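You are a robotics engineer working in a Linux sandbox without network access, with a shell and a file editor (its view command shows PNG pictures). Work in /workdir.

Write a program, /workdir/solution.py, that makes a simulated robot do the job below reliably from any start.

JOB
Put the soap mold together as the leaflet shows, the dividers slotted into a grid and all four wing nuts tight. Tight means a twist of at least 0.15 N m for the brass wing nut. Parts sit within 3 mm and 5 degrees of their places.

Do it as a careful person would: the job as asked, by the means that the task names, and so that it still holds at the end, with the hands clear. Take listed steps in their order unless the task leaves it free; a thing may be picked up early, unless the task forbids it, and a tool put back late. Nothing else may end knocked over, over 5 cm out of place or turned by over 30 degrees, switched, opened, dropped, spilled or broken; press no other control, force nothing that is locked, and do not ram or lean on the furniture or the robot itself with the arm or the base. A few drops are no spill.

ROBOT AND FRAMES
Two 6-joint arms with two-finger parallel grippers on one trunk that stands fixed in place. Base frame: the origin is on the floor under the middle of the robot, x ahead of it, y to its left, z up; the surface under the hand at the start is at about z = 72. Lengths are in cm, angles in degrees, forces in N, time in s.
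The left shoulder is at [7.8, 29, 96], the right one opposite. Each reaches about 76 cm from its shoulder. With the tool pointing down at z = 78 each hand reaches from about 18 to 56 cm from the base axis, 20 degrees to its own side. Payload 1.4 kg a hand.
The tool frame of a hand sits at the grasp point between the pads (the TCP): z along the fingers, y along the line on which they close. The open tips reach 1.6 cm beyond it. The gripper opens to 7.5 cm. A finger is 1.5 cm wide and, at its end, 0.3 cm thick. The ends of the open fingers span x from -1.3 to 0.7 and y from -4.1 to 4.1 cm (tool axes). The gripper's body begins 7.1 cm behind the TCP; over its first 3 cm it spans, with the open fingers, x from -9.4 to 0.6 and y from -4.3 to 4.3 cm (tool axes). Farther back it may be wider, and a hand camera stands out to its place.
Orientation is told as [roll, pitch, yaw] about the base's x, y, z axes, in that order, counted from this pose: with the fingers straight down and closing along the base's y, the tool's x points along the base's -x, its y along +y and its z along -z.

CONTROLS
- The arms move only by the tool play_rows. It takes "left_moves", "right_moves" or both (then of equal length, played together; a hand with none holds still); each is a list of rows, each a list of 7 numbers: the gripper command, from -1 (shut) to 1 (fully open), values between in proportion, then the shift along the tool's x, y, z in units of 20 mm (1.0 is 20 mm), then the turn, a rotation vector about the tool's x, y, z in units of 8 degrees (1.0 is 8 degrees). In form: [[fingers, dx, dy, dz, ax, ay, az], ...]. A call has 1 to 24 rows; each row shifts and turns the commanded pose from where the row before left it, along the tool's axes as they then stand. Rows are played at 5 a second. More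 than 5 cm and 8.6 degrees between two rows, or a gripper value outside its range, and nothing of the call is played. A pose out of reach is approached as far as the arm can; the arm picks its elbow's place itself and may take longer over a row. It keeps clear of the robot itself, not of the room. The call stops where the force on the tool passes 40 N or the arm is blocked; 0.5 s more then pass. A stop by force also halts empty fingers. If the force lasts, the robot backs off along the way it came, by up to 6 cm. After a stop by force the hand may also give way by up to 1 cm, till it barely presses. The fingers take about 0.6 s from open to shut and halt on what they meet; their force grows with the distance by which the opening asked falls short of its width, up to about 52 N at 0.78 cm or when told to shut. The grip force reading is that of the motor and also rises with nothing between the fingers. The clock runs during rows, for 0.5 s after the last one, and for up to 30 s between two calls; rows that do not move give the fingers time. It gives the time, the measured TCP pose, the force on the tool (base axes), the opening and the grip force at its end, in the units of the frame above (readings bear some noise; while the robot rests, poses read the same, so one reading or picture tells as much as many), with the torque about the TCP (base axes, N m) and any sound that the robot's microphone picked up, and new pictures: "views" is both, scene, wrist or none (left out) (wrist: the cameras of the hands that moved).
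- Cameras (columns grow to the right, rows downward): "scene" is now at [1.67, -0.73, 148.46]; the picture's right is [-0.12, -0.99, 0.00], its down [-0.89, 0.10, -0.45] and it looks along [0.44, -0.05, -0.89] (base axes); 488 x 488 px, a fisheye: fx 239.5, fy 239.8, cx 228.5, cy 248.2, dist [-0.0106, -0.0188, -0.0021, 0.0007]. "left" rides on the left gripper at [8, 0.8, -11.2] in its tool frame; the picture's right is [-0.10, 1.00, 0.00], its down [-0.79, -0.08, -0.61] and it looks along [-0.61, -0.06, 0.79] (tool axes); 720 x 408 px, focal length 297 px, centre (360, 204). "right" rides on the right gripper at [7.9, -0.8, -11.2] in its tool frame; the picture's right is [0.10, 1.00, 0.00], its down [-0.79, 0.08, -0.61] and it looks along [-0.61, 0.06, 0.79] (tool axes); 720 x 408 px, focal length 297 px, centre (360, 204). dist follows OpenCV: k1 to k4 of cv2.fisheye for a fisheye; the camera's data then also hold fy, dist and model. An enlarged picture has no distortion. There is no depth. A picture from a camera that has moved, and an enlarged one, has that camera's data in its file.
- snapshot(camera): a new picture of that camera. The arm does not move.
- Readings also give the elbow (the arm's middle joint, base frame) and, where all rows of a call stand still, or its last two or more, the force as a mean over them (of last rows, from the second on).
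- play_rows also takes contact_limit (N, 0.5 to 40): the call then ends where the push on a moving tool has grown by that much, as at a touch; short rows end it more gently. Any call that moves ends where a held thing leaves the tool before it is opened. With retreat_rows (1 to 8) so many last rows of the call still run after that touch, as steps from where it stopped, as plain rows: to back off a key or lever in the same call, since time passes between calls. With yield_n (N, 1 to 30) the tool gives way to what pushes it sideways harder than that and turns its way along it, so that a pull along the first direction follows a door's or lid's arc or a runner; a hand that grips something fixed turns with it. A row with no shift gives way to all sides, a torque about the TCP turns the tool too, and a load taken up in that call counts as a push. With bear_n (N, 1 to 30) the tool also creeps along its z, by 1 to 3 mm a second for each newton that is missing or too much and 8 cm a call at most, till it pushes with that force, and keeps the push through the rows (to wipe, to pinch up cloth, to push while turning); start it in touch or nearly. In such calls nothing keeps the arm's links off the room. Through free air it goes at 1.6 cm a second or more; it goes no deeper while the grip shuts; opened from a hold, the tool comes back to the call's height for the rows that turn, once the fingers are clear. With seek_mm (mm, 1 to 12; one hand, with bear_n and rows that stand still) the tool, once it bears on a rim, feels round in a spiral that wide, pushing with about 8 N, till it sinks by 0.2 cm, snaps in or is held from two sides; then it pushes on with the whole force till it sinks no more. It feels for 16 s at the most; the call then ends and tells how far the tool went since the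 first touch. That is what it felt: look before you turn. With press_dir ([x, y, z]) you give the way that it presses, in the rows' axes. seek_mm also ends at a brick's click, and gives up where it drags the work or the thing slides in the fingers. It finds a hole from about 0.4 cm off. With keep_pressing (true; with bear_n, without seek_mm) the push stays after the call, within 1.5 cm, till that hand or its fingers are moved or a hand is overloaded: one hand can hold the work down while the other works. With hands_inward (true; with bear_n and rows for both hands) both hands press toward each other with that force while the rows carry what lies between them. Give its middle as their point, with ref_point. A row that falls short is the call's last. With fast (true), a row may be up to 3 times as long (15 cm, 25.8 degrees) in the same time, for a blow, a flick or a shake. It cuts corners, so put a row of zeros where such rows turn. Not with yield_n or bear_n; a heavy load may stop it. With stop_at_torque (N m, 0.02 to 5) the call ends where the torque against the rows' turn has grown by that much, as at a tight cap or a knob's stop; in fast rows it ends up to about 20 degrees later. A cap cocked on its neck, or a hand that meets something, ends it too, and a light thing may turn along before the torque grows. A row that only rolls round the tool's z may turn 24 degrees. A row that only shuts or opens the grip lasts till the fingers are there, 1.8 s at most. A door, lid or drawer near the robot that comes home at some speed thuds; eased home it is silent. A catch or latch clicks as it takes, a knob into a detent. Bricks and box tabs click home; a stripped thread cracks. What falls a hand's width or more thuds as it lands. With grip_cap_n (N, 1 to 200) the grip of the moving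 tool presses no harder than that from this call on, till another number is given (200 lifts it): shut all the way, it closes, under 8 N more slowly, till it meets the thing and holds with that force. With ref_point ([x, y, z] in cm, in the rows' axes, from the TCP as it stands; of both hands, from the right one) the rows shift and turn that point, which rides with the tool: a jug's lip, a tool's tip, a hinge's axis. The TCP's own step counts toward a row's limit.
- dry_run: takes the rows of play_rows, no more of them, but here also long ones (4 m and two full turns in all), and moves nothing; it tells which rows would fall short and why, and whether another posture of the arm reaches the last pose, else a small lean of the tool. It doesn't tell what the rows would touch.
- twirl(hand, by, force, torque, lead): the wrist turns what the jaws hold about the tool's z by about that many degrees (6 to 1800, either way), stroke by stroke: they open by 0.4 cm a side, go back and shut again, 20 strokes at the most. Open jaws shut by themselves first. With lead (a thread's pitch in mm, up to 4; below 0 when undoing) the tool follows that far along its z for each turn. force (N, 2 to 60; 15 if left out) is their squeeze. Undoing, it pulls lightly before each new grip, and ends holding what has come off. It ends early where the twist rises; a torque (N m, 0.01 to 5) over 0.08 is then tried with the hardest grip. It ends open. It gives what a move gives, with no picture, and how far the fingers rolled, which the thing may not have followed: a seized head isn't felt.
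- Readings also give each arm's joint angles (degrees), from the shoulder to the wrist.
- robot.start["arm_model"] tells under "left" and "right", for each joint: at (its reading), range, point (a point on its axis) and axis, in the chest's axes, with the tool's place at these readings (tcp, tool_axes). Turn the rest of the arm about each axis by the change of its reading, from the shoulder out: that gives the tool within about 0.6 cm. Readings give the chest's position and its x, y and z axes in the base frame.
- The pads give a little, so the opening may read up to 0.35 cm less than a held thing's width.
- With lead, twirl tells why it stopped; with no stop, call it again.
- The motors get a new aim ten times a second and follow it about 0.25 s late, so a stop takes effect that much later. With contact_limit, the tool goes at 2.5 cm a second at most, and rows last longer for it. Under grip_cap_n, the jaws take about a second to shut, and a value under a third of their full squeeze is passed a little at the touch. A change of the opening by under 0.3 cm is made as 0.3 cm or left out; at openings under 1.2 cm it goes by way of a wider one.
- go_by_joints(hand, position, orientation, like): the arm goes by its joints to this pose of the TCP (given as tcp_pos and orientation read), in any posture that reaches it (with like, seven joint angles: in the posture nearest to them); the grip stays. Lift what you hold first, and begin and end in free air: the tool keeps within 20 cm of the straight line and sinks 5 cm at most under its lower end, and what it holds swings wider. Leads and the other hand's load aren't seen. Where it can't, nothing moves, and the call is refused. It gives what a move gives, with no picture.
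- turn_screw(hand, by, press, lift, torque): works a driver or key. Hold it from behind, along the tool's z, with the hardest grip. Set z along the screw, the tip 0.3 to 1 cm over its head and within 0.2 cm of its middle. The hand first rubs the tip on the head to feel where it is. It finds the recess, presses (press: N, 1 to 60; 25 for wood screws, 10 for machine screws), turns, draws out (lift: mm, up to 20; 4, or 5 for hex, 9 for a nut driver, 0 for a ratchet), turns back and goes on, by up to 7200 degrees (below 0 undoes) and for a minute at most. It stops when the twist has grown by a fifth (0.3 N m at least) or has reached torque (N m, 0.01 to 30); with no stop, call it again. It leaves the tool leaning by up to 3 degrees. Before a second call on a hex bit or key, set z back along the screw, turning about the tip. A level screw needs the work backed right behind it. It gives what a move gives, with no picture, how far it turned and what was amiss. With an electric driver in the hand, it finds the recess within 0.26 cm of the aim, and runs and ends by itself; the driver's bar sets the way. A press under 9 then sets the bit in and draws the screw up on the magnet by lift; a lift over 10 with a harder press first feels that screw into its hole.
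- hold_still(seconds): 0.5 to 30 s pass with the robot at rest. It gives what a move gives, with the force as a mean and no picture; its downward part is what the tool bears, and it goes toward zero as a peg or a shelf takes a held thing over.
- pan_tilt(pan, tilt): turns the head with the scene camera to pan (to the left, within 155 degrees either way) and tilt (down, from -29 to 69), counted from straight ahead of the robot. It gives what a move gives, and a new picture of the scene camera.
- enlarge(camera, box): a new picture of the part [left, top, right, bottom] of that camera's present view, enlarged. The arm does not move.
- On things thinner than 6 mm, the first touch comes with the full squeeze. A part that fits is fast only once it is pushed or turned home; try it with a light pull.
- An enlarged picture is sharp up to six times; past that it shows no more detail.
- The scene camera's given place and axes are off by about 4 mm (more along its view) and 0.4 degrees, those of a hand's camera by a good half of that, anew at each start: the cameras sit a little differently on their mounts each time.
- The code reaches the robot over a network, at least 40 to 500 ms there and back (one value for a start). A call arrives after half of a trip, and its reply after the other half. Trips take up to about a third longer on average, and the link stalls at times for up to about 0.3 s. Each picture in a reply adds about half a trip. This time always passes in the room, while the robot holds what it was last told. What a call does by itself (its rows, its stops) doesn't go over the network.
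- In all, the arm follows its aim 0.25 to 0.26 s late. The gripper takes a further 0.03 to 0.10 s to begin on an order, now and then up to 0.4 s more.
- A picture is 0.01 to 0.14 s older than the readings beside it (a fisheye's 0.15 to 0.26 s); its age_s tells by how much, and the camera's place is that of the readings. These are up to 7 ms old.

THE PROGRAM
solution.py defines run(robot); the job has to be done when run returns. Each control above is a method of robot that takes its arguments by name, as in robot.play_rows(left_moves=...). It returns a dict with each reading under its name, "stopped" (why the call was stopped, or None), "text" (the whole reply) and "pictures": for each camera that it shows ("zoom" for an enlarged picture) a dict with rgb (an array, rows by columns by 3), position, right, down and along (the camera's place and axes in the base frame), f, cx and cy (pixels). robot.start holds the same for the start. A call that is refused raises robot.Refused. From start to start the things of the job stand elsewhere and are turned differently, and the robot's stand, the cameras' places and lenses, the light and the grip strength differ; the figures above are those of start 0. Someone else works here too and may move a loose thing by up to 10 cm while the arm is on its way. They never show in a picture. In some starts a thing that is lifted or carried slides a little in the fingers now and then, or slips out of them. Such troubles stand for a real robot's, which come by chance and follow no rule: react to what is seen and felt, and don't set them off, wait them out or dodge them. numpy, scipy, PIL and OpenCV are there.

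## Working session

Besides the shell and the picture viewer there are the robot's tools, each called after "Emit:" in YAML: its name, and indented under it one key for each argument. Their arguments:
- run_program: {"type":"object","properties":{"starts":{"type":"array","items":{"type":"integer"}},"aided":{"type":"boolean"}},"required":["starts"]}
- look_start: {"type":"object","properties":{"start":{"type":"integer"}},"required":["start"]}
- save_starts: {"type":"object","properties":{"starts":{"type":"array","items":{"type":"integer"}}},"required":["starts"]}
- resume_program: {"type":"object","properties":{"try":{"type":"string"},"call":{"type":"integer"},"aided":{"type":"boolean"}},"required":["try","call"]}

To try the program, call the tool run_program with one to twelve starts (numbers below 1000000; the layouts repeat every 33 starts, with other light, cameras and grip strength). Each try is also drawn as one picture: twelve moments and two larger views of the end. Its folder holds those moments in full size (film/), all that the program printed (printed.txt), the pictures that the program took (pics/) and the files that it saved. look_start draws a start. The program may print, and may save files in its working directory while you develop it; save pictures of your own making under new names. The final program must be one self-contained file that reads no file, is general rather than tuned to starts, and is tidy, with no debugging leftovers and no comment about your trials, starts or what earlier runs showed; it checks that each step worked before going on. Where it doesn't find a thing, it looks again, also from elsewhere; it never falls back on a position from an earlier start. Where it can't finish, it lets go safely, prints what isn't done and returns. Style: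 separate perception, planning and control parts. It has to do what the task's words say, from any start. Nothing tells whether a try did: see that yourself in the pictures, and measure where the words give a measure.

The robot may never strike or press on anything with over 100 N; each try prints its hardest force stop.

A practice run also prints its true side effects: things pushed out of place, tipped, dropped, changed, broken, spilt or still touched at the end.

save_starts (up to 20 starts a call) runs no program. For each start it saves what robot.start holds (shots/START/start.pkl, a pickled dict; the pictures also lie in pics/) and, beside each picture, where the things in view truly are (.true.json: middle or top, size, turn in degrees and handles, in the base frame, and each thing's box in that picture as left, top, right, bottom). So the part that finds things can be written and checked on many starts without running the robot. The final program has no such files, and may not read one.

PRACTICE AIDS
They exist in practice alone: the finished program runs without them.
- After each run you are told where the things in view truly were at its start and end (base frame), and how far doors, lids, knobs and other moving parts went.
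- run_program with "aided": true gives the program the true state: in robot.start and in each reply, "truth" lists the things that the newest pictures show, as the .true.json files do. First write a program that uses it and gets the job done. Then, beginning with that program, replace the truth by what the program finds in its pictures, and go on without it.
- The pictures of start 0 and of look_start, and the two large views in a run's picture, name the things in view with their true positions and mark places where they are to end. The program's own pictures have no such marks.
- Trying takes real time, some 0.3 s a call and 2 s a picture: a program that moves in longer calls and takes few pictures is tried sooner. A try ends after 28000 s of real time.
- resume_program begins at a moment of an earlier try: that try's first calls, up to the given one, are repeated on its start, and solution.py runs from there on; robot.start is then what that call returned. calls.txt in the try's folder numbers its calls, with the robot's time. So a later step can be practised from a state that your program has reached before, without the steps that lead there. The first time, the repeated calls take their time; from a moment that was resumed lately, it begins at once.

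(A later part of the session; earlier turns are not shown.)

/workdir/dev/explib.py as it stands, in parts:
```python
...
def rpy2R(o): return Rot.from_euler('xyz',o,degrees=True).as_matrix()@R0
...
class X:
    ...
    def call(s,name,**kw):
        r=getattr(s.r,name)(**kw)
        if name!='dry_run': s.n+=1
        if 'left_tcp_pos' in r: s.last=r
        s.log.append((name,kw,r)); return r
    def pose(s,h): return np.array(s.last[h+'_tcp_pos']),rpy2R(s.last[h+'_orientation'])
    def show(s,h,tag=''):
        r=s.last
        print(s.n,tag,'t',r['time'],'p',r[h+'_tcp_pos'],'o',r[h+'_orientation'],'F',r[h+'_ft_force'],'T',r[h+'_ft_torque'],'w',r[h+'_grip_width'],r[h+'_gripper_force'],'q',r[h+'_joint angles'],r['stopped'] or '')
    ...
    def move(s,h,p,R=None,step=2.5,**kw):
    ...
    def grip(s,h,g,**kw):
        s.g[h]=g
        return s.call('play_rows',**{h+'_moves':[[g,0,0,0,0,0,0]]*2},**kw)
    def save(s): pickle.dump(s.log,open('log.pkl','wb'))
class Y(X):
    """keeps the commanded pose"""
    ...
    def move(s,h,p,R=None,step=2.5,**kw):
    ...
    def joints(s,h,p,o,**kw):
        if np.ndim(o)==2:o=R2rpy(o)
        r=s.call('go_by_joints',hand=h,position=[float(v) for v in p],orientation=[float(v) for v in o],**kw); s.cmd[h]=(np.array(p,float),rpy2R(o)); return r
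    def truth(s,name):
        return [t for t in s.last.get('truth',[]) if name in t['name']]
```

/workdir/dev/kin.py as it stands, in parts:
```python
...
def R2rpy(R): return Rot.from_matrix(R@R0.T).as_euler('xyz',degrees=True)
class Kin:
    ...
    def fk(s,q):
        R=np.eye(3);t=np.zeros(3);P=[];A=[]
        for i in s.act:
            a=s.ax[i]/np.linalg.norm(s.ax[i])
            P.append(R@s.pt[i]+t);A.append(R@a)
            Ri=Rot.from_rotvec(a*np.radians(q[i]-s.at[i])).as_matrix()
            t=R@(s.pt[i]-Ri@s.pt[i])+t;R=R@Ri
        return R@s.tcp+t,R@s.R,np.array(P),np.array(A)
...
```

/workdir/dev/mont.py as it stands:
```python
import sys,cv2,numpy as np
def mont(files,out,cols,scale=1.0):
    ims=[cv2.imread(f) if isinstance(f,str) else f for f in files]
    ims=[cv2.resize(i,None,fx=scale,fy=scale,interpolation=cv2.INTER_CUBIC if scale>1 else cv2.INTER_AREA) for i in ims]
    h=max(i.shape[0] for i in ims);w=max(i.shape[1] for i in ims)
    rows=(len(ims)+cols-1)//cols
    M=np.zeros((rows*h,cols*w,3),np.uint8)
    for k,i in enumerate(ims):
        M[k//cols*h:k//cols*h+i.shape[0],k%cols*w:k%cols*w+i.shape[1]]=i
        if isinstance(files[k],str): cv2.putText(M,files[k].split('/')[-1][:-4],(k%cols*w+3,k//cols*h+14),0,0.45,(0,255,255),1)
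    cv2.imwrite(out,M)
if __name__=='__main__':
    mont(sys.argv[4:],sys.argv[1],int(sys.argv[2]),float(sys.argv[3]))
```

View /tmp/m.png

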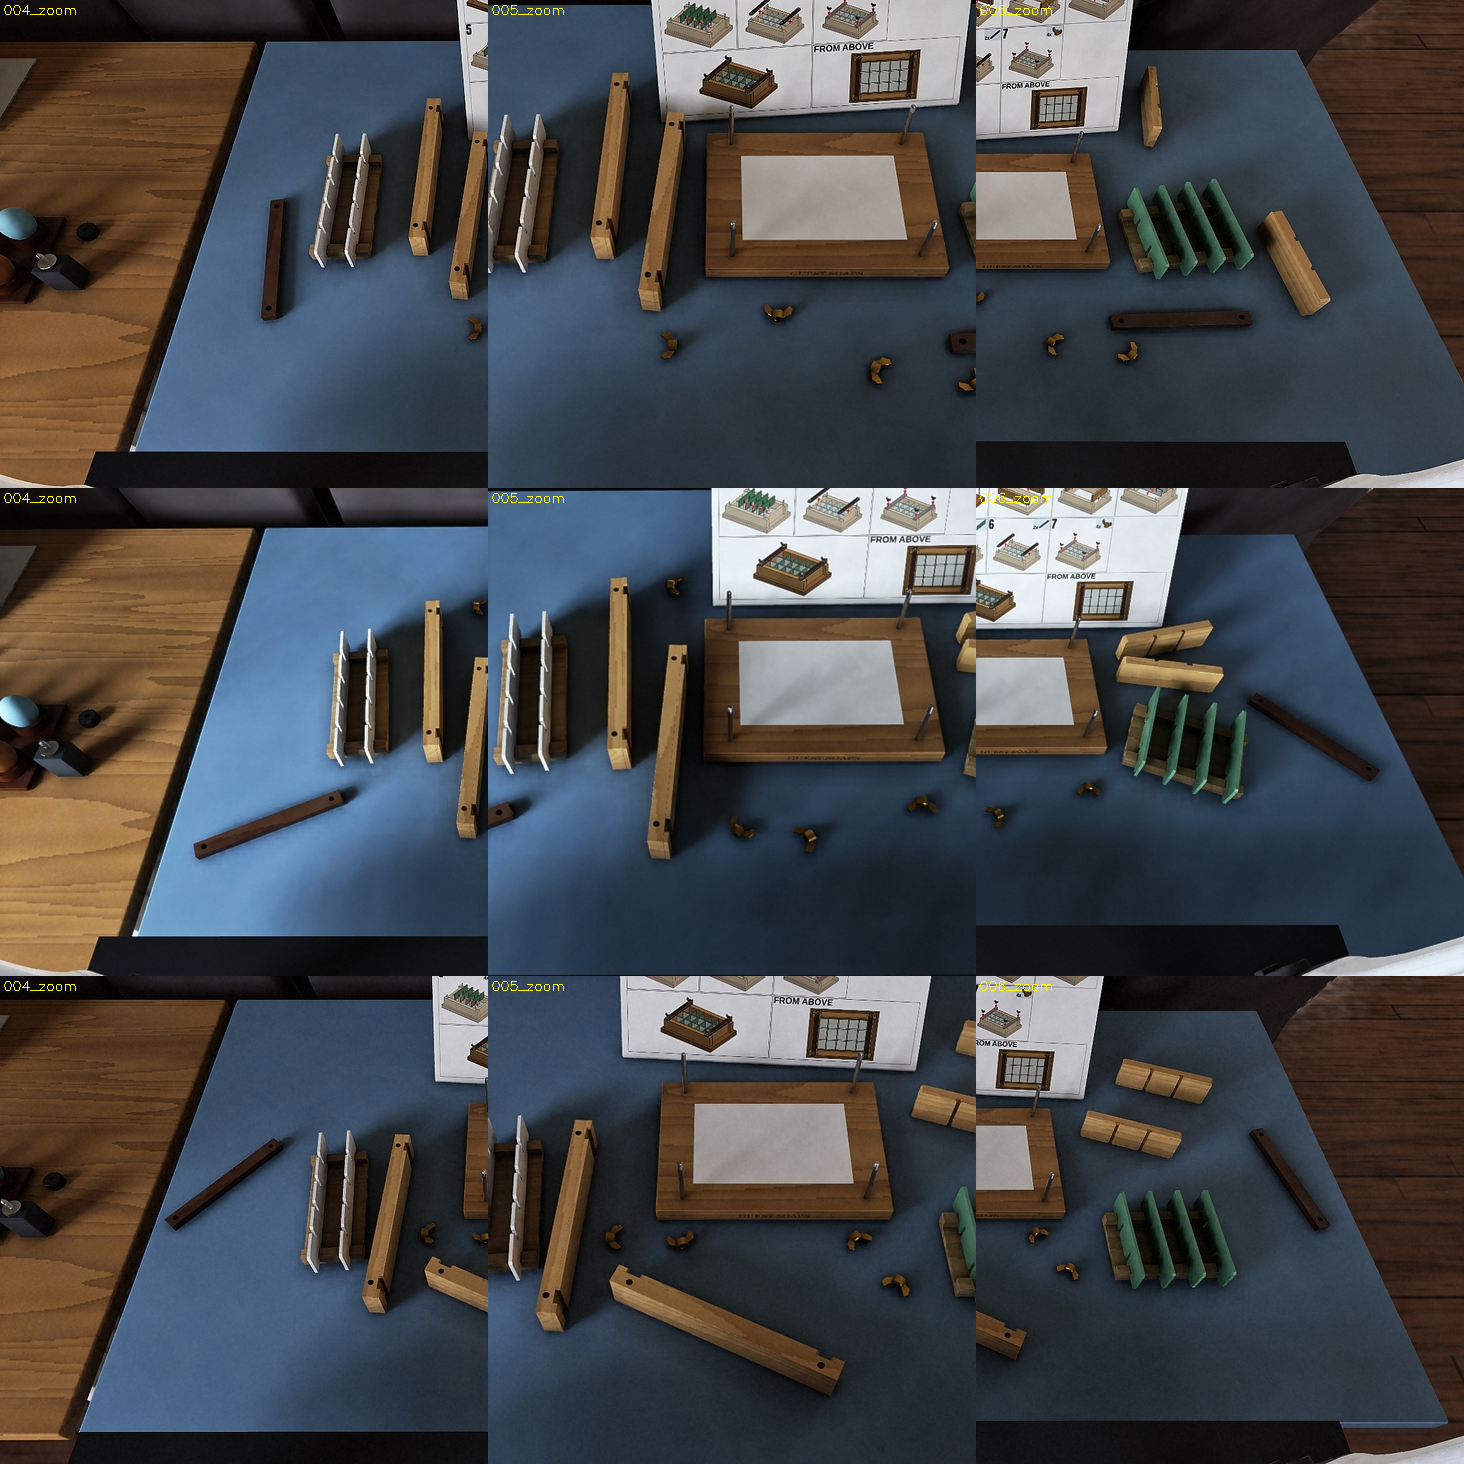

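```bash
cd /workdir; cat >> dev/explib.py <<'EOF'
CAMP={'left':np.array([8,.8,-11.2]),'right':np.array([7.9,-.8,-11.2])}
CAMR={'left':np.array([[-.098,.995,0],[-.79,-.078,-.609],[-.606,-.06,.793]]),'right':np.array([[.098,.995,0],[-.79,.078,-.609],[-.606,.06,.793]])}
def pix(x,h,P):
    p,R=x.pose(h); c=CAMR[h]@(R.T@(np.array(P)-p)-CAMP[h])
    return 360+297.3*c[0]/c[2],204+297.3*c[1]/c[2]
def zoom(x,h,P,k=4):
    u,v=pix(x,h,P); w,hh=360/k,204/k
    u=min(max(u,w),720-w);v=min(max(v,hh),408-hh)
    return x.call('enlarge',camera=h,box=[int(u-w),int(v-hh),int(u+w),int(v+hh)])
def aim(h,P,o,d,row=90,col=360):
    R=rpy2R(o); ray=CAMR[h].T@np.array([(col-360)/297.3,(row-204)/297.3,1]); ray/=np.linalg.norm(ray)
    return np.array(P)-R@(CAMP[h]+ray*d)
EOF
cat > dev/e5.py <<'EOF'
def run(robot):
    x=Y(robot)
    x.joints('right',[25,-35,97],[0,0,0])
    h='left'
    def look(h,P,o,d,k,row=90):
        p=aim(h,P,o,d,row); x.move(h,p,o); x.show(h,str(P)); x.call('snapshot',camera=h); zoom(x,h,P,k)
    look(h,[38.3,15.8,77],[0,0,0],19,3.5,60)
    look(h,[36.9,5,72.7],[0,0,0],21,4,60)
    look(h,[46.4,9.3,81],[0,-30,0],19,4,90)
    look(h,[45,29.5,76],[0,-30,60],22,2.5,90)
    x.move(h,[45,15.8,88],[0,0,0]); x.grip(h,0.1)
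    x.move(h,[47,15.8,76],[0,0,0],step=1.5); x.show(h,'pre'); x.grip(h,-1); x.show(h,'grip')
    x.call('snapshot',camera=h)
    x.move(h,[45,15.8,90],[0,0,0],step=1.5); x.show(h,'up');print(x.truth('long mold'))
    x.move(h,[38,10,97],[-65,0,0]); x.show(h,'present');r=x.call('snapshot',camera=h);print(x.truth('long mold'))
    h='right'
    look(h,[44,-20.9,75],[0,-35,70],24,2.5,90)
    look(h,[59.3,-30,75],[0,-30,0],22,2.5,90)
    x.move(h,[30,-25,97],[0,-50,80])
    x.move(h,[33,-13,93],[0,-50,90]);x.show(h,'see');x.call('snapshot',camera=h)
    zoom(x,h,[29.3,6.5,95.5],5); zoom(x,h,[38,10,97],3)
    x.move('left',[35,10,92],[0,0,0]); x.show('left','present'); x.call('snapshot',camera=h);zoom(x,h,[35,10,93],3);zoom(x,h,[26,10,90],4)
    x.move('left',[47,15.8,84],[0,0,0]);x.move('left',[47,15.8,76],[0,0,0],step=1);x.grip('left',.1);x.move('left',[47,15.8,88],[0,0,0])
    x.move('left',[33,8,93],[0,0,0]);x.grip('left',-1);x.call('snapshot',camera=h);zoom(x,h,[33,8,95],3)
    x.grip('left',0);x.move('left',[33,8,93],[0,0,-50]);x.call('snapshot',camera=h);zoom(x,h,[33,8,95],3)
    x.move('left',[33,8,93],[0,0,85]);x.call('snapshot',camera=h);zoom(x,h,[33,8,95],3)
    x.save()
EOF
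cat dev/explib.py dev/e5.py > solution.py
```

```text
(no output)
```

Emit:
run_program:
  starts: [0]
  aided: true

```text
start 0: the program ran to its end; ended at 65 s after 51 calls; force stops 0; side effects: none; picture: runs/009_start0/film.png
truly, at the start (base frame, cm): long mold wall middle [49.6, 15.8, 74.5], turned 1.0 degrees; short mold wall middle [59.3, -30.0, 74.5], turned -83.0 degrees; dark clamp bar middle [38.5, -48.8, 72.6], turned -29.0 degrees; long mold wall middle [59.3, 23.2, 74.5], turned -4.0 degrees; short mold wall middle [68.0, -28.6, 74.5], turned -96.0 degrees; dark clamp bar middle [56.3, 46.7, 72.6], turned 139.0 degrees; long white divider middle [49.4, 33.7, 75.0], turned 2.0 degrees; long white divider middle [49.5, 29.5, 75.0], turned 2.0 degrees; short green divider middle [45.6, -20.9, 75.0], turned 5.0 degrees; short green divider middle [46.0, -25.1, 75.0], turned 5.0 degrees; short green divider middle [46.4, -29.3, 75.0], turned 5.0 degrees; short green divider middle [46.8, -33.5, 75.0], turned 5.0 degrees; brass wing nut middle [40.3, -7.5, 72.7], turned 163.0 degrees; brass wing nut middle [35.6, -20.3, 72.7], turned -95.0 degrees; brass wing nut middle [36.9, 5.0, 72.7], turned 28.0 degrees; brass wing nut middle [39.4, -38.6, 72.7], turned 1.0 degrees
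truly, at the end (base frame, cm): long mold wall middle [49.6, 15.6, 74.5], turned 6.0 degrees; short mold wall middle [59.3, -30.0, 74.5], turned -83.0 degrees; dark clamp bar middle [38.5, -48.8, 72.6], turned -29.0 degrees; long mold wall middle [59.3, 23.2, 74.5], turned -4.0 degrees; short mold wall middle [68.0, -28.6, 74.5], turned -96.0 degrees; dark clamp bar middle [56.3, 46.7, 72.6], turned 139.0 degrees; long white divider middle [49.4, 33.7, 75.0], turned 2.0 degrees; long white divider middle [49.5, 29.5, 75.0], turned 2.0 degrees; short green divider middle [45.6, -20.9, 75.0], turned 5.0 degrees; short green divider middle [46.0, -25.1, 75.0], turned 5.0 degrees; short green divider middle [46.4, -29.3, 75.0], turned 5.0 degrees; short green divider middle [46.8, -33.5, 75.0], turned 5.0 degrees; brass wing nut middle [40.3, -7.5, 72.7], turned 163.0 degrees; brass wing nut middle [35.6, -20.3, 72.7], turned -95.0 degrees; brass wing nut middle [36.9, 5.0, 72.7], turned 28.0 degrees; wide divider holder middle [46.2, -27.2, 73.0], turned -85.0 degrees
2 [38.3, 15.8, 77] t 3.7 p [42.11, 15.35, 84.76] o [-0.2, 0.2, 0.2] F [-5.5, 1.3, 0.0] T [0.01, 0.08, 0.03] w 7.5 0.1 q [19.8, 40.1, 0.0, 80.8, 59.2, 89.7, 20.0] 
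5 [36.9, 5, 72.7] t 6.0 p [40.79, 4.66, 82.42] o [-0.3, -0.2, -0.2] F [-6.8, 5.1, 0.2] T [-0.03, -0.01, -0.1] w 7.5 0.1 q [32.8, 49.8, 0.0, 69.1, 60.8, 89.8, 32.6] 
8 [46.4, 9.3, 81] t 8.4 p [45.01, 8.68, 88.1] o [-0.3, -29.3, 0.1] F [4.0, -3.6, 1.3] T [0.0, 0.05, 0.05] w 7.5 0.0 q [31.5, 26.2, 0.0, 96.7, 31.4, 104.6, 28.1] 
11 [45, 29.5, 76] t 11.6 p [43.58, 26.08, 85.71] o [-0.6, -29.8, 59.6] F [-2.7, 1.4, -0.2] T [-0.04, 0.02, -0.07] w 7.5 0.1 q [12.3, 21.9, 0.0, 107.4, 39.9, 118.0, 69.0] 
16 pre t 18.9 p [47.01, 15.73, 76.71] o [0.1, -0.5, 0.0] F [-0.3, 0.3, 1.0] T [0.0, 0.02, 0.05] w 4.09 0.0 q [17.5, 56.8, 0.0, 69.4, 53.3, 90.2, 17.5] 
17 grip t 20.2 p [47.08, 15.83, 76.7] o [0.2, -0.7, -0.2] F [0.7, -0.6, 2.4] T [0.04, -0.24, 0.0] w 2.16 51.8 q [17.5, 56.8, 0.0, 69.5, 53.1, 90.4, 17.3] 
19 up t 23.3 p [44.69, 16.3, 88.69] o [1.0, 1.6, -0.1] F [4.4, -0.5, -3.6] T [0.03, 0.04, -0.02] w 2.16 52.0 q [17.8, 45.5, 0.0, 62.7, 73.7, 90.4, 17.7] 
[{'name': 'long mold wall', 'centre': [47.3, 16.5, 86.3], 'size': [26.8, 2.2, 5.0], 'yaw': 6.0, 'tilt': 2, 'foot_top_z': [83.2, 89.3]}, {'name': 'long mold wall', 'centre': [59.3, 23.2, 74.5], 'size': [26.8, 2.2, 5.0], 'yaw': -4.0, 'tilt': 0, 'foot_top_z': [72.0, 77.0]}]
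20 present t 26.0 p [37.96, 10.12, 95.6] o [-62.3, 0.8, 0.2] F [5.4, 0.1, -3.1] T [0.15, 0.05, 0.03] w 2.16 51.9 q [8.0, 21.8, 0.0, 105.5, 38.2, 28.7, 17.3] 
[{'name': 'long mold wall', 'centre': [40.1, 8.5, 95.0], 'size': [26.8, 2.2, 5.0], 'yaw': 1.0, 'tilt': 63, 'foot_top_z': [91.7, 98.4]}, {'name': 'long mold wall', 'centre': [59.3, 23.2, 74.5], 'size': [26.8, 2.2, 5.0], 'yaw': -4.0, 'tilt': 0, 'foot_top_z': [72.0, 77.0]}]
22 [44, -20.9, 75] t 29.6 p [41.56, -26.66, 85.26] o [0.3, -34.6, 69.4] F [-3.8, -0.4, 0.6] T [-0.05, 0.07, -0.08] w 7.5 0.1 q [-3.6, 18.3, 0.0, 114.8, 35.9, 57.0, -69.9] 
25 [59.3, -30, 75] t 33.2 p [55.86, -30.04, 84.85] o [0.0, -30.5, -0.1] F [-4.7, -0.2, 0.3] T [0.02, -0.06, 0.02] w 7.5 0.1 q [-0.1, 37.3, 0.0, 87.8, 24.4, 90.0, 0.0] 
29 see t 38.9 p [32.67, -13.26, 93.03] o [0.2, -50.0, 89.8] F [-1.7, -1.0, 1.2] T [0.04, 0.04, 0.05] w 7.5 0.1 q [14.4, -0.8, 0.0, 123.5, 40.9, 42.0, -68.2] 
33 present t 42.5 p [34.79, 10.36, 91.69] o [0.2, 0.2, -0.1] F [-4.6, 4.1, -2.1] T [-0.07, 0.07, -0.07] w 2.16 51.8 q [30.7, 26.5, 0.0, 86.2, 67.6, 90.1, 30.6]
```

```bash
cd /workdir; R=$(ls -d runs/* | tail -1); python3 dev/mont.py /tmp/m.png 2 1 $(ls $R/pics/*zoom.png | head -8); python3 dev/mont.py /tmp/m2.png 2 1 $(ls $R/pics/*zoom.png | tail -n +9)
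```

```text
(no output)
```

View /tmp/m.png

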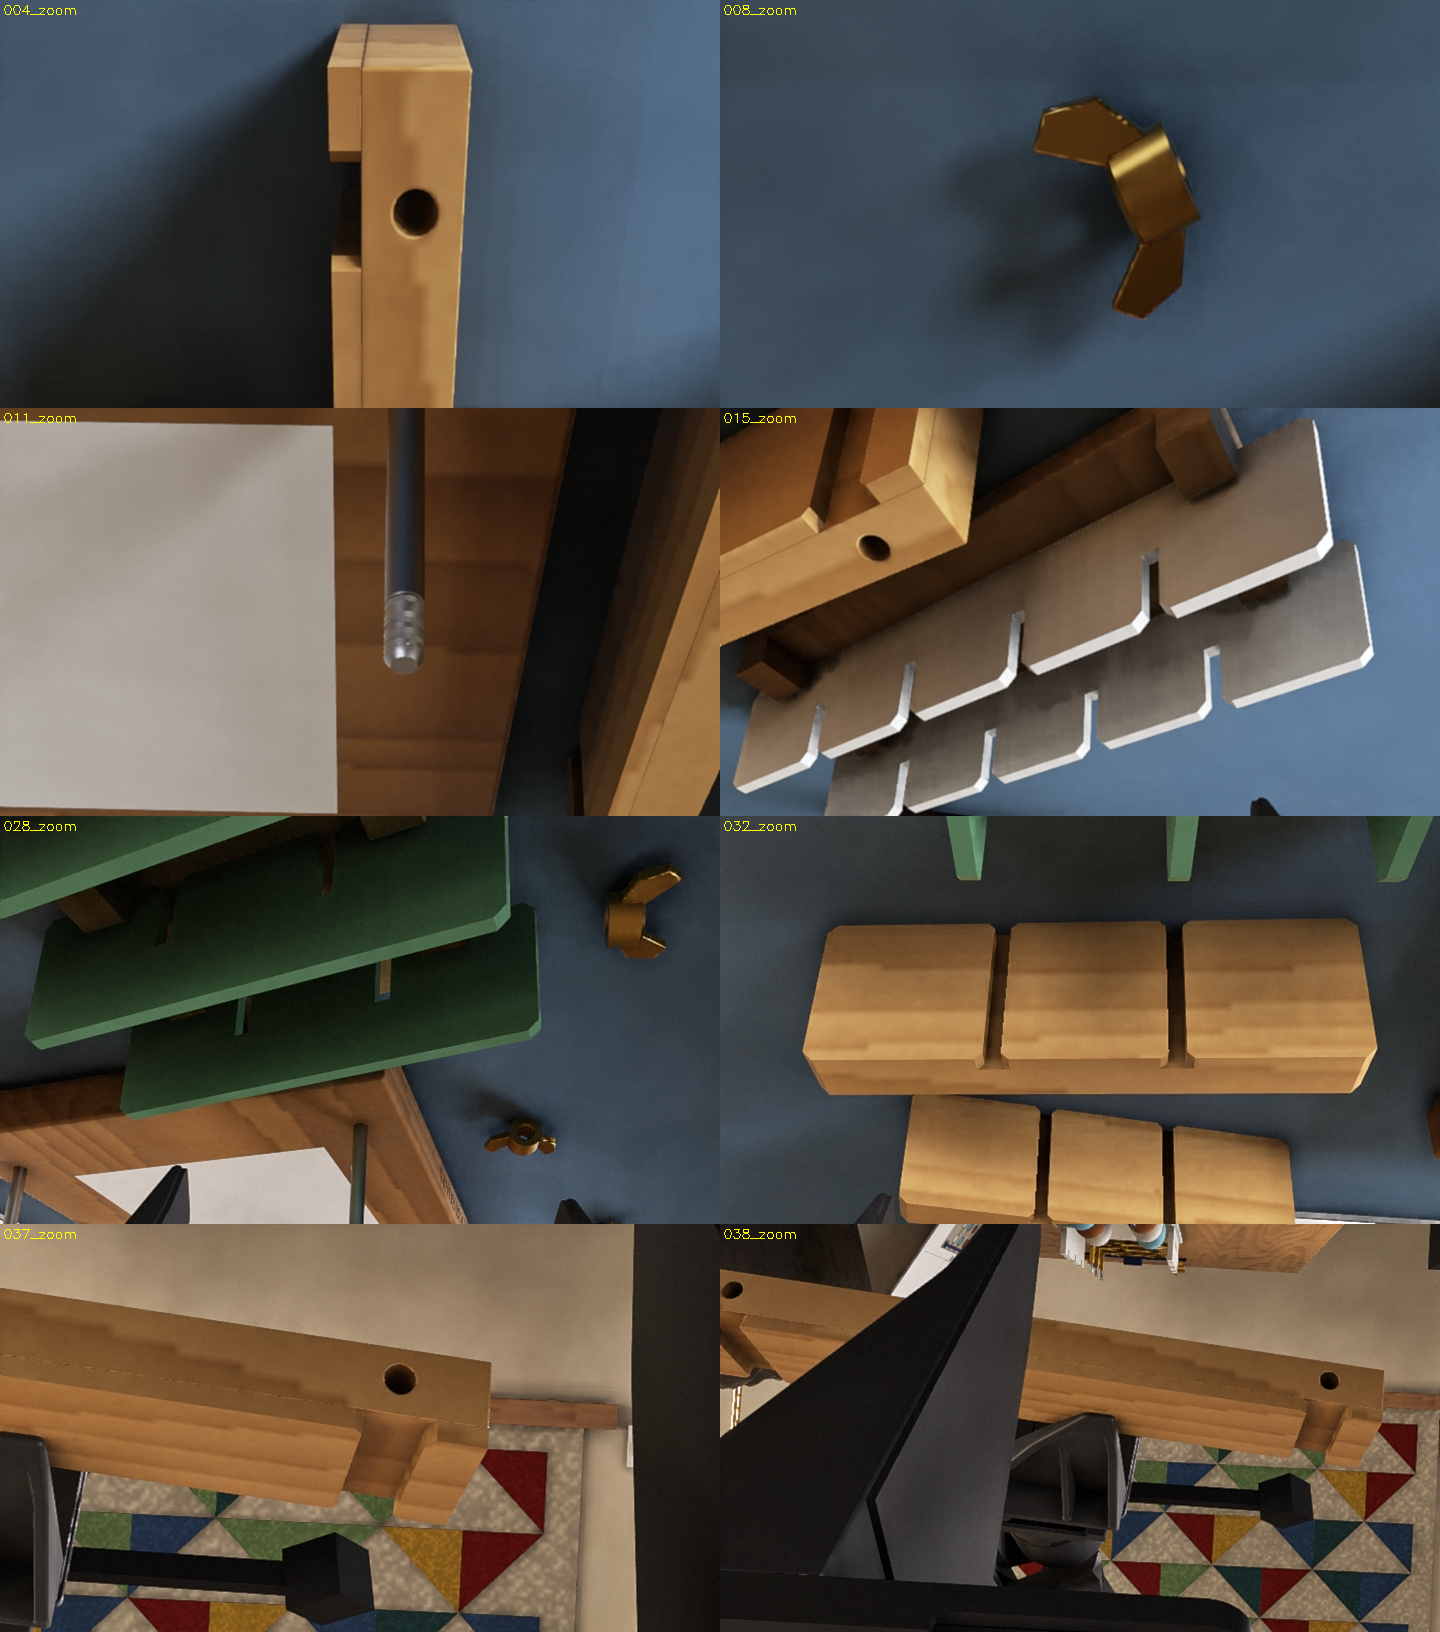

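View /tmp/m2.png

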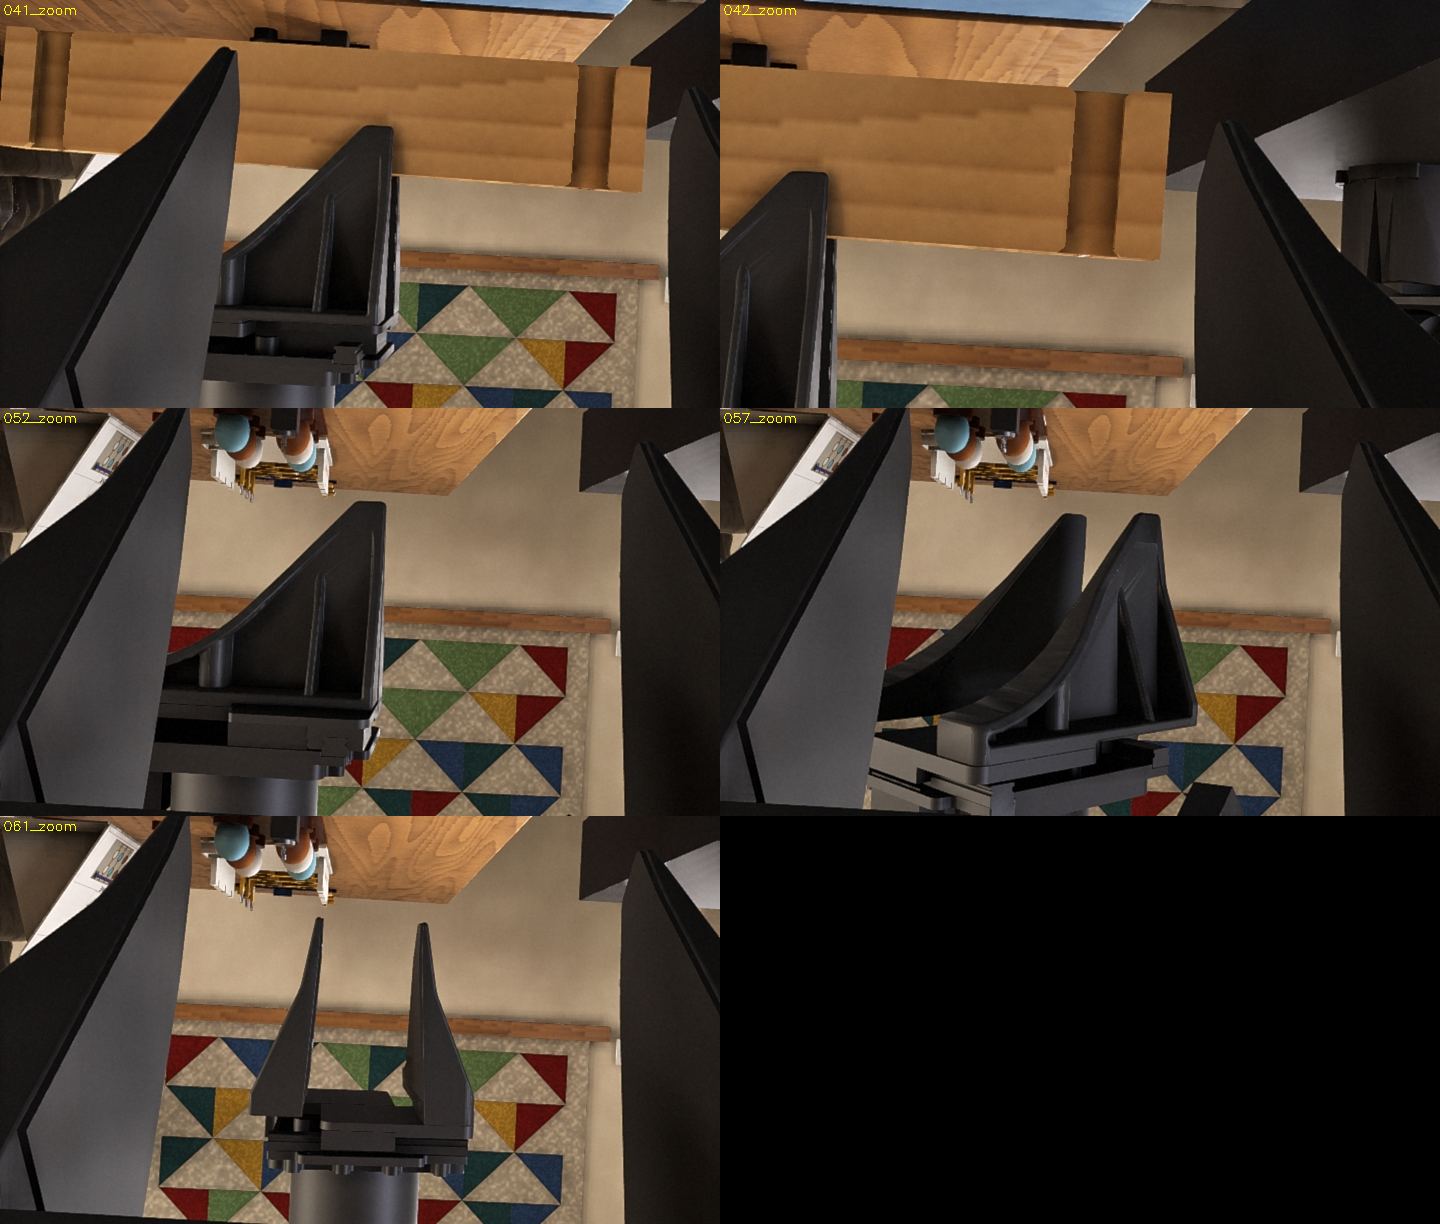

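```bash
cd /workdir
cat > dev/t3.py <<'EOF'
import pickle,sys,numpy as np
sys.path.insert(0,'dev')
from kin import *
for run in ('005_start0','009_start0'):
  L=pickle.load(open(f'runs/{run}/log.pkl','rb'))
  for h in('left','right'):
    k=Kin(L[0][2]['arm_model'][h]);E=[]
    for n,kw,r in L:
        if h+'_tcp_pos' not in r: continue
        p,R,_,_=k.fk(r[h+'_joint angles'])
        E.append(np.r_[p-r[h+'_tcp_pos'],np.degrees(Rot.from_matrix(R@rpy2R(r[h+'_orientation']).T).as_rotvec())])
    E=np.array(E);print(h,E.mean(0).round(3),E.std(0).round(3),np.abs(E).max(0).round(3))
# canonical geometry: FK at reference posture over several starts
for i in range(4):
  s=pickle.load(open(f'shots/{i}/start.pkl','rb'))
  for h in('left','right'):
    k=Kin(s['arm_model'][h]);p,R,P,A=k.fk([0,0,0,90,90,90,0]);print(h,p.round(2),R2rpy(R).round(2),P.round(2).tolist())
print(A.round(3))
print([ (n,[k for k in r if k not in L[0][2]]) for n,kw,r in L[1:8]])
print([r['text'] for n,kw,r in L if n=='snapshot'][0])
EOF
python3 dev/t3.py
```

```text
left [-0.002  0.001 -0.009  0.008  0.009  0.013] [0.026 0.023 0.024 0.037 0.052 0.064] [0.06  0.057 0.059 0.09  0.153 0.101]
right [-0.     0.017 -0.005  0.023  0.007 -0.035] [0.019 0.017 0.018 0.051 0.033 0.047] [0.032 0.048 0.034 0.129 0.068 0.102]
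left [ 0.004  0.007  0.003  0.011 -0.013  0.002] [0.021 0.02  0.023 0.033 0.047 0.036] [0.041 0.046 0.046 0.074 0.133 0.1  ]
right [-0.     0.011  0.009 -0.008  0.023  0.006] [0.017 0.019 0.019 0.043 0.051 0.047] [0.04  0.051 0.064 0.095 0.112 0.083]
left [ 28.1   30.   104.37] [ 0.01  0.01 -0.  ] [[6.0, 30.0, 91.91], [8.0, 30.0, 96.0], [8.0, 30.0, 122.41], [32.5, 29.99, 128.4], [36.45, 30.0, 120.99], [32.5, 30.0, 117.47]]
right [ 28.1  -30.   104.37] [ 0.    0.01 -0.  ] [[6.0, -30.0, 91.91], [8.0, -30.0, 96.0], [8.0, -30.0, 122.4], [32.51, -30.0, 128.4], [36.45, -30.0, 121.0], [32.5, -30.0, 117.47]]
left [ 28.1   30.   104.37] [ 0. -0. -0.] [[6.0, 30.0, 91.91], [8.0, 30.0, 96.0], [8.0, 29.99, 122.4], [32.49, 30.0, 128.4], [36.45, 30.0, 121.0], [32.5, 30.0, 117.47]]
right [ 28.1  -30.   104.37] [-0.    0.    0.01] [[6.0, -30.0, 91.91], [8.0, -30.0, 96.0], [8.0, -30.0, 122.4], [32.5, -30.0, 128.4], [36.45, -30.0, 121.0], [32.5, -29.99, 117.47]]
left [ 28.1   30.   104.37] [-0.    0.01  0.  ] [[6.0, 30.0, 91.91], [8.0, 30.0, 96.0], [8.0, 29.99, 122.4], [32.5, 30.0, 128.4], [36.45, 30.0, 121.0], [32.5, 30.0, 117.47]]
right [ 28.11 -30.   104.37] [ 0.   -0.01  0.  ] [[6.0, -30.0, 91.91], [8.0, -30.0, 96.0], [8.0, -30.0, 122.4], [32.49, -29.99, 128.4], [36.45, -29.99, 121.01], [32.5, -30.0, 117.47]]
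left [ 28.1   30.   104.37] [-0. -0.  0.] [[6.0, 30.0, 91.91], [8.0, 30.0, 96.0], [8.0, 30.0, 122.4], [32.5, 30.0, 128.4], [36.45, 29.99, 121.0], [32.5, 30.0, 117.47]]
right [ 28.11 -30.   104.37] [ 0. -0. -0.] [[6.0, -30.0, 91.91], [8.0, -29.99, 96.0], [8.0, -30.0, 122.39], [32.5, -30.0, 128.4], [36.45, -30.0, 121.01], [32.5, -30.0, 117.47]]
[[ 0.  0.  1.]
 [ 0.  1.  0.]
 [ 0.  1.  0.]
 [ 0.  1.  0.]
 [-1.  0. -0.]
 [ 0.  0. -1.]]
[('go_by_joints', ['pictures']), ('play_rows', ["left joints allow a turn about the tool's z of", 'pictures']), ('snapshot', ['taken', 'pictures']), ('enlarge', ['3.50 times; it has an f, cx and cy of its own', 'pictures']), ('play_rows', ["left joints allow a turn about the tool's z of", 'pictures']), ('snapshot', ['taken', 'pictures']), ('enlarge', ['4.00 times; it has an f, cx and cy of its own', 'pictures'])]
taken
```

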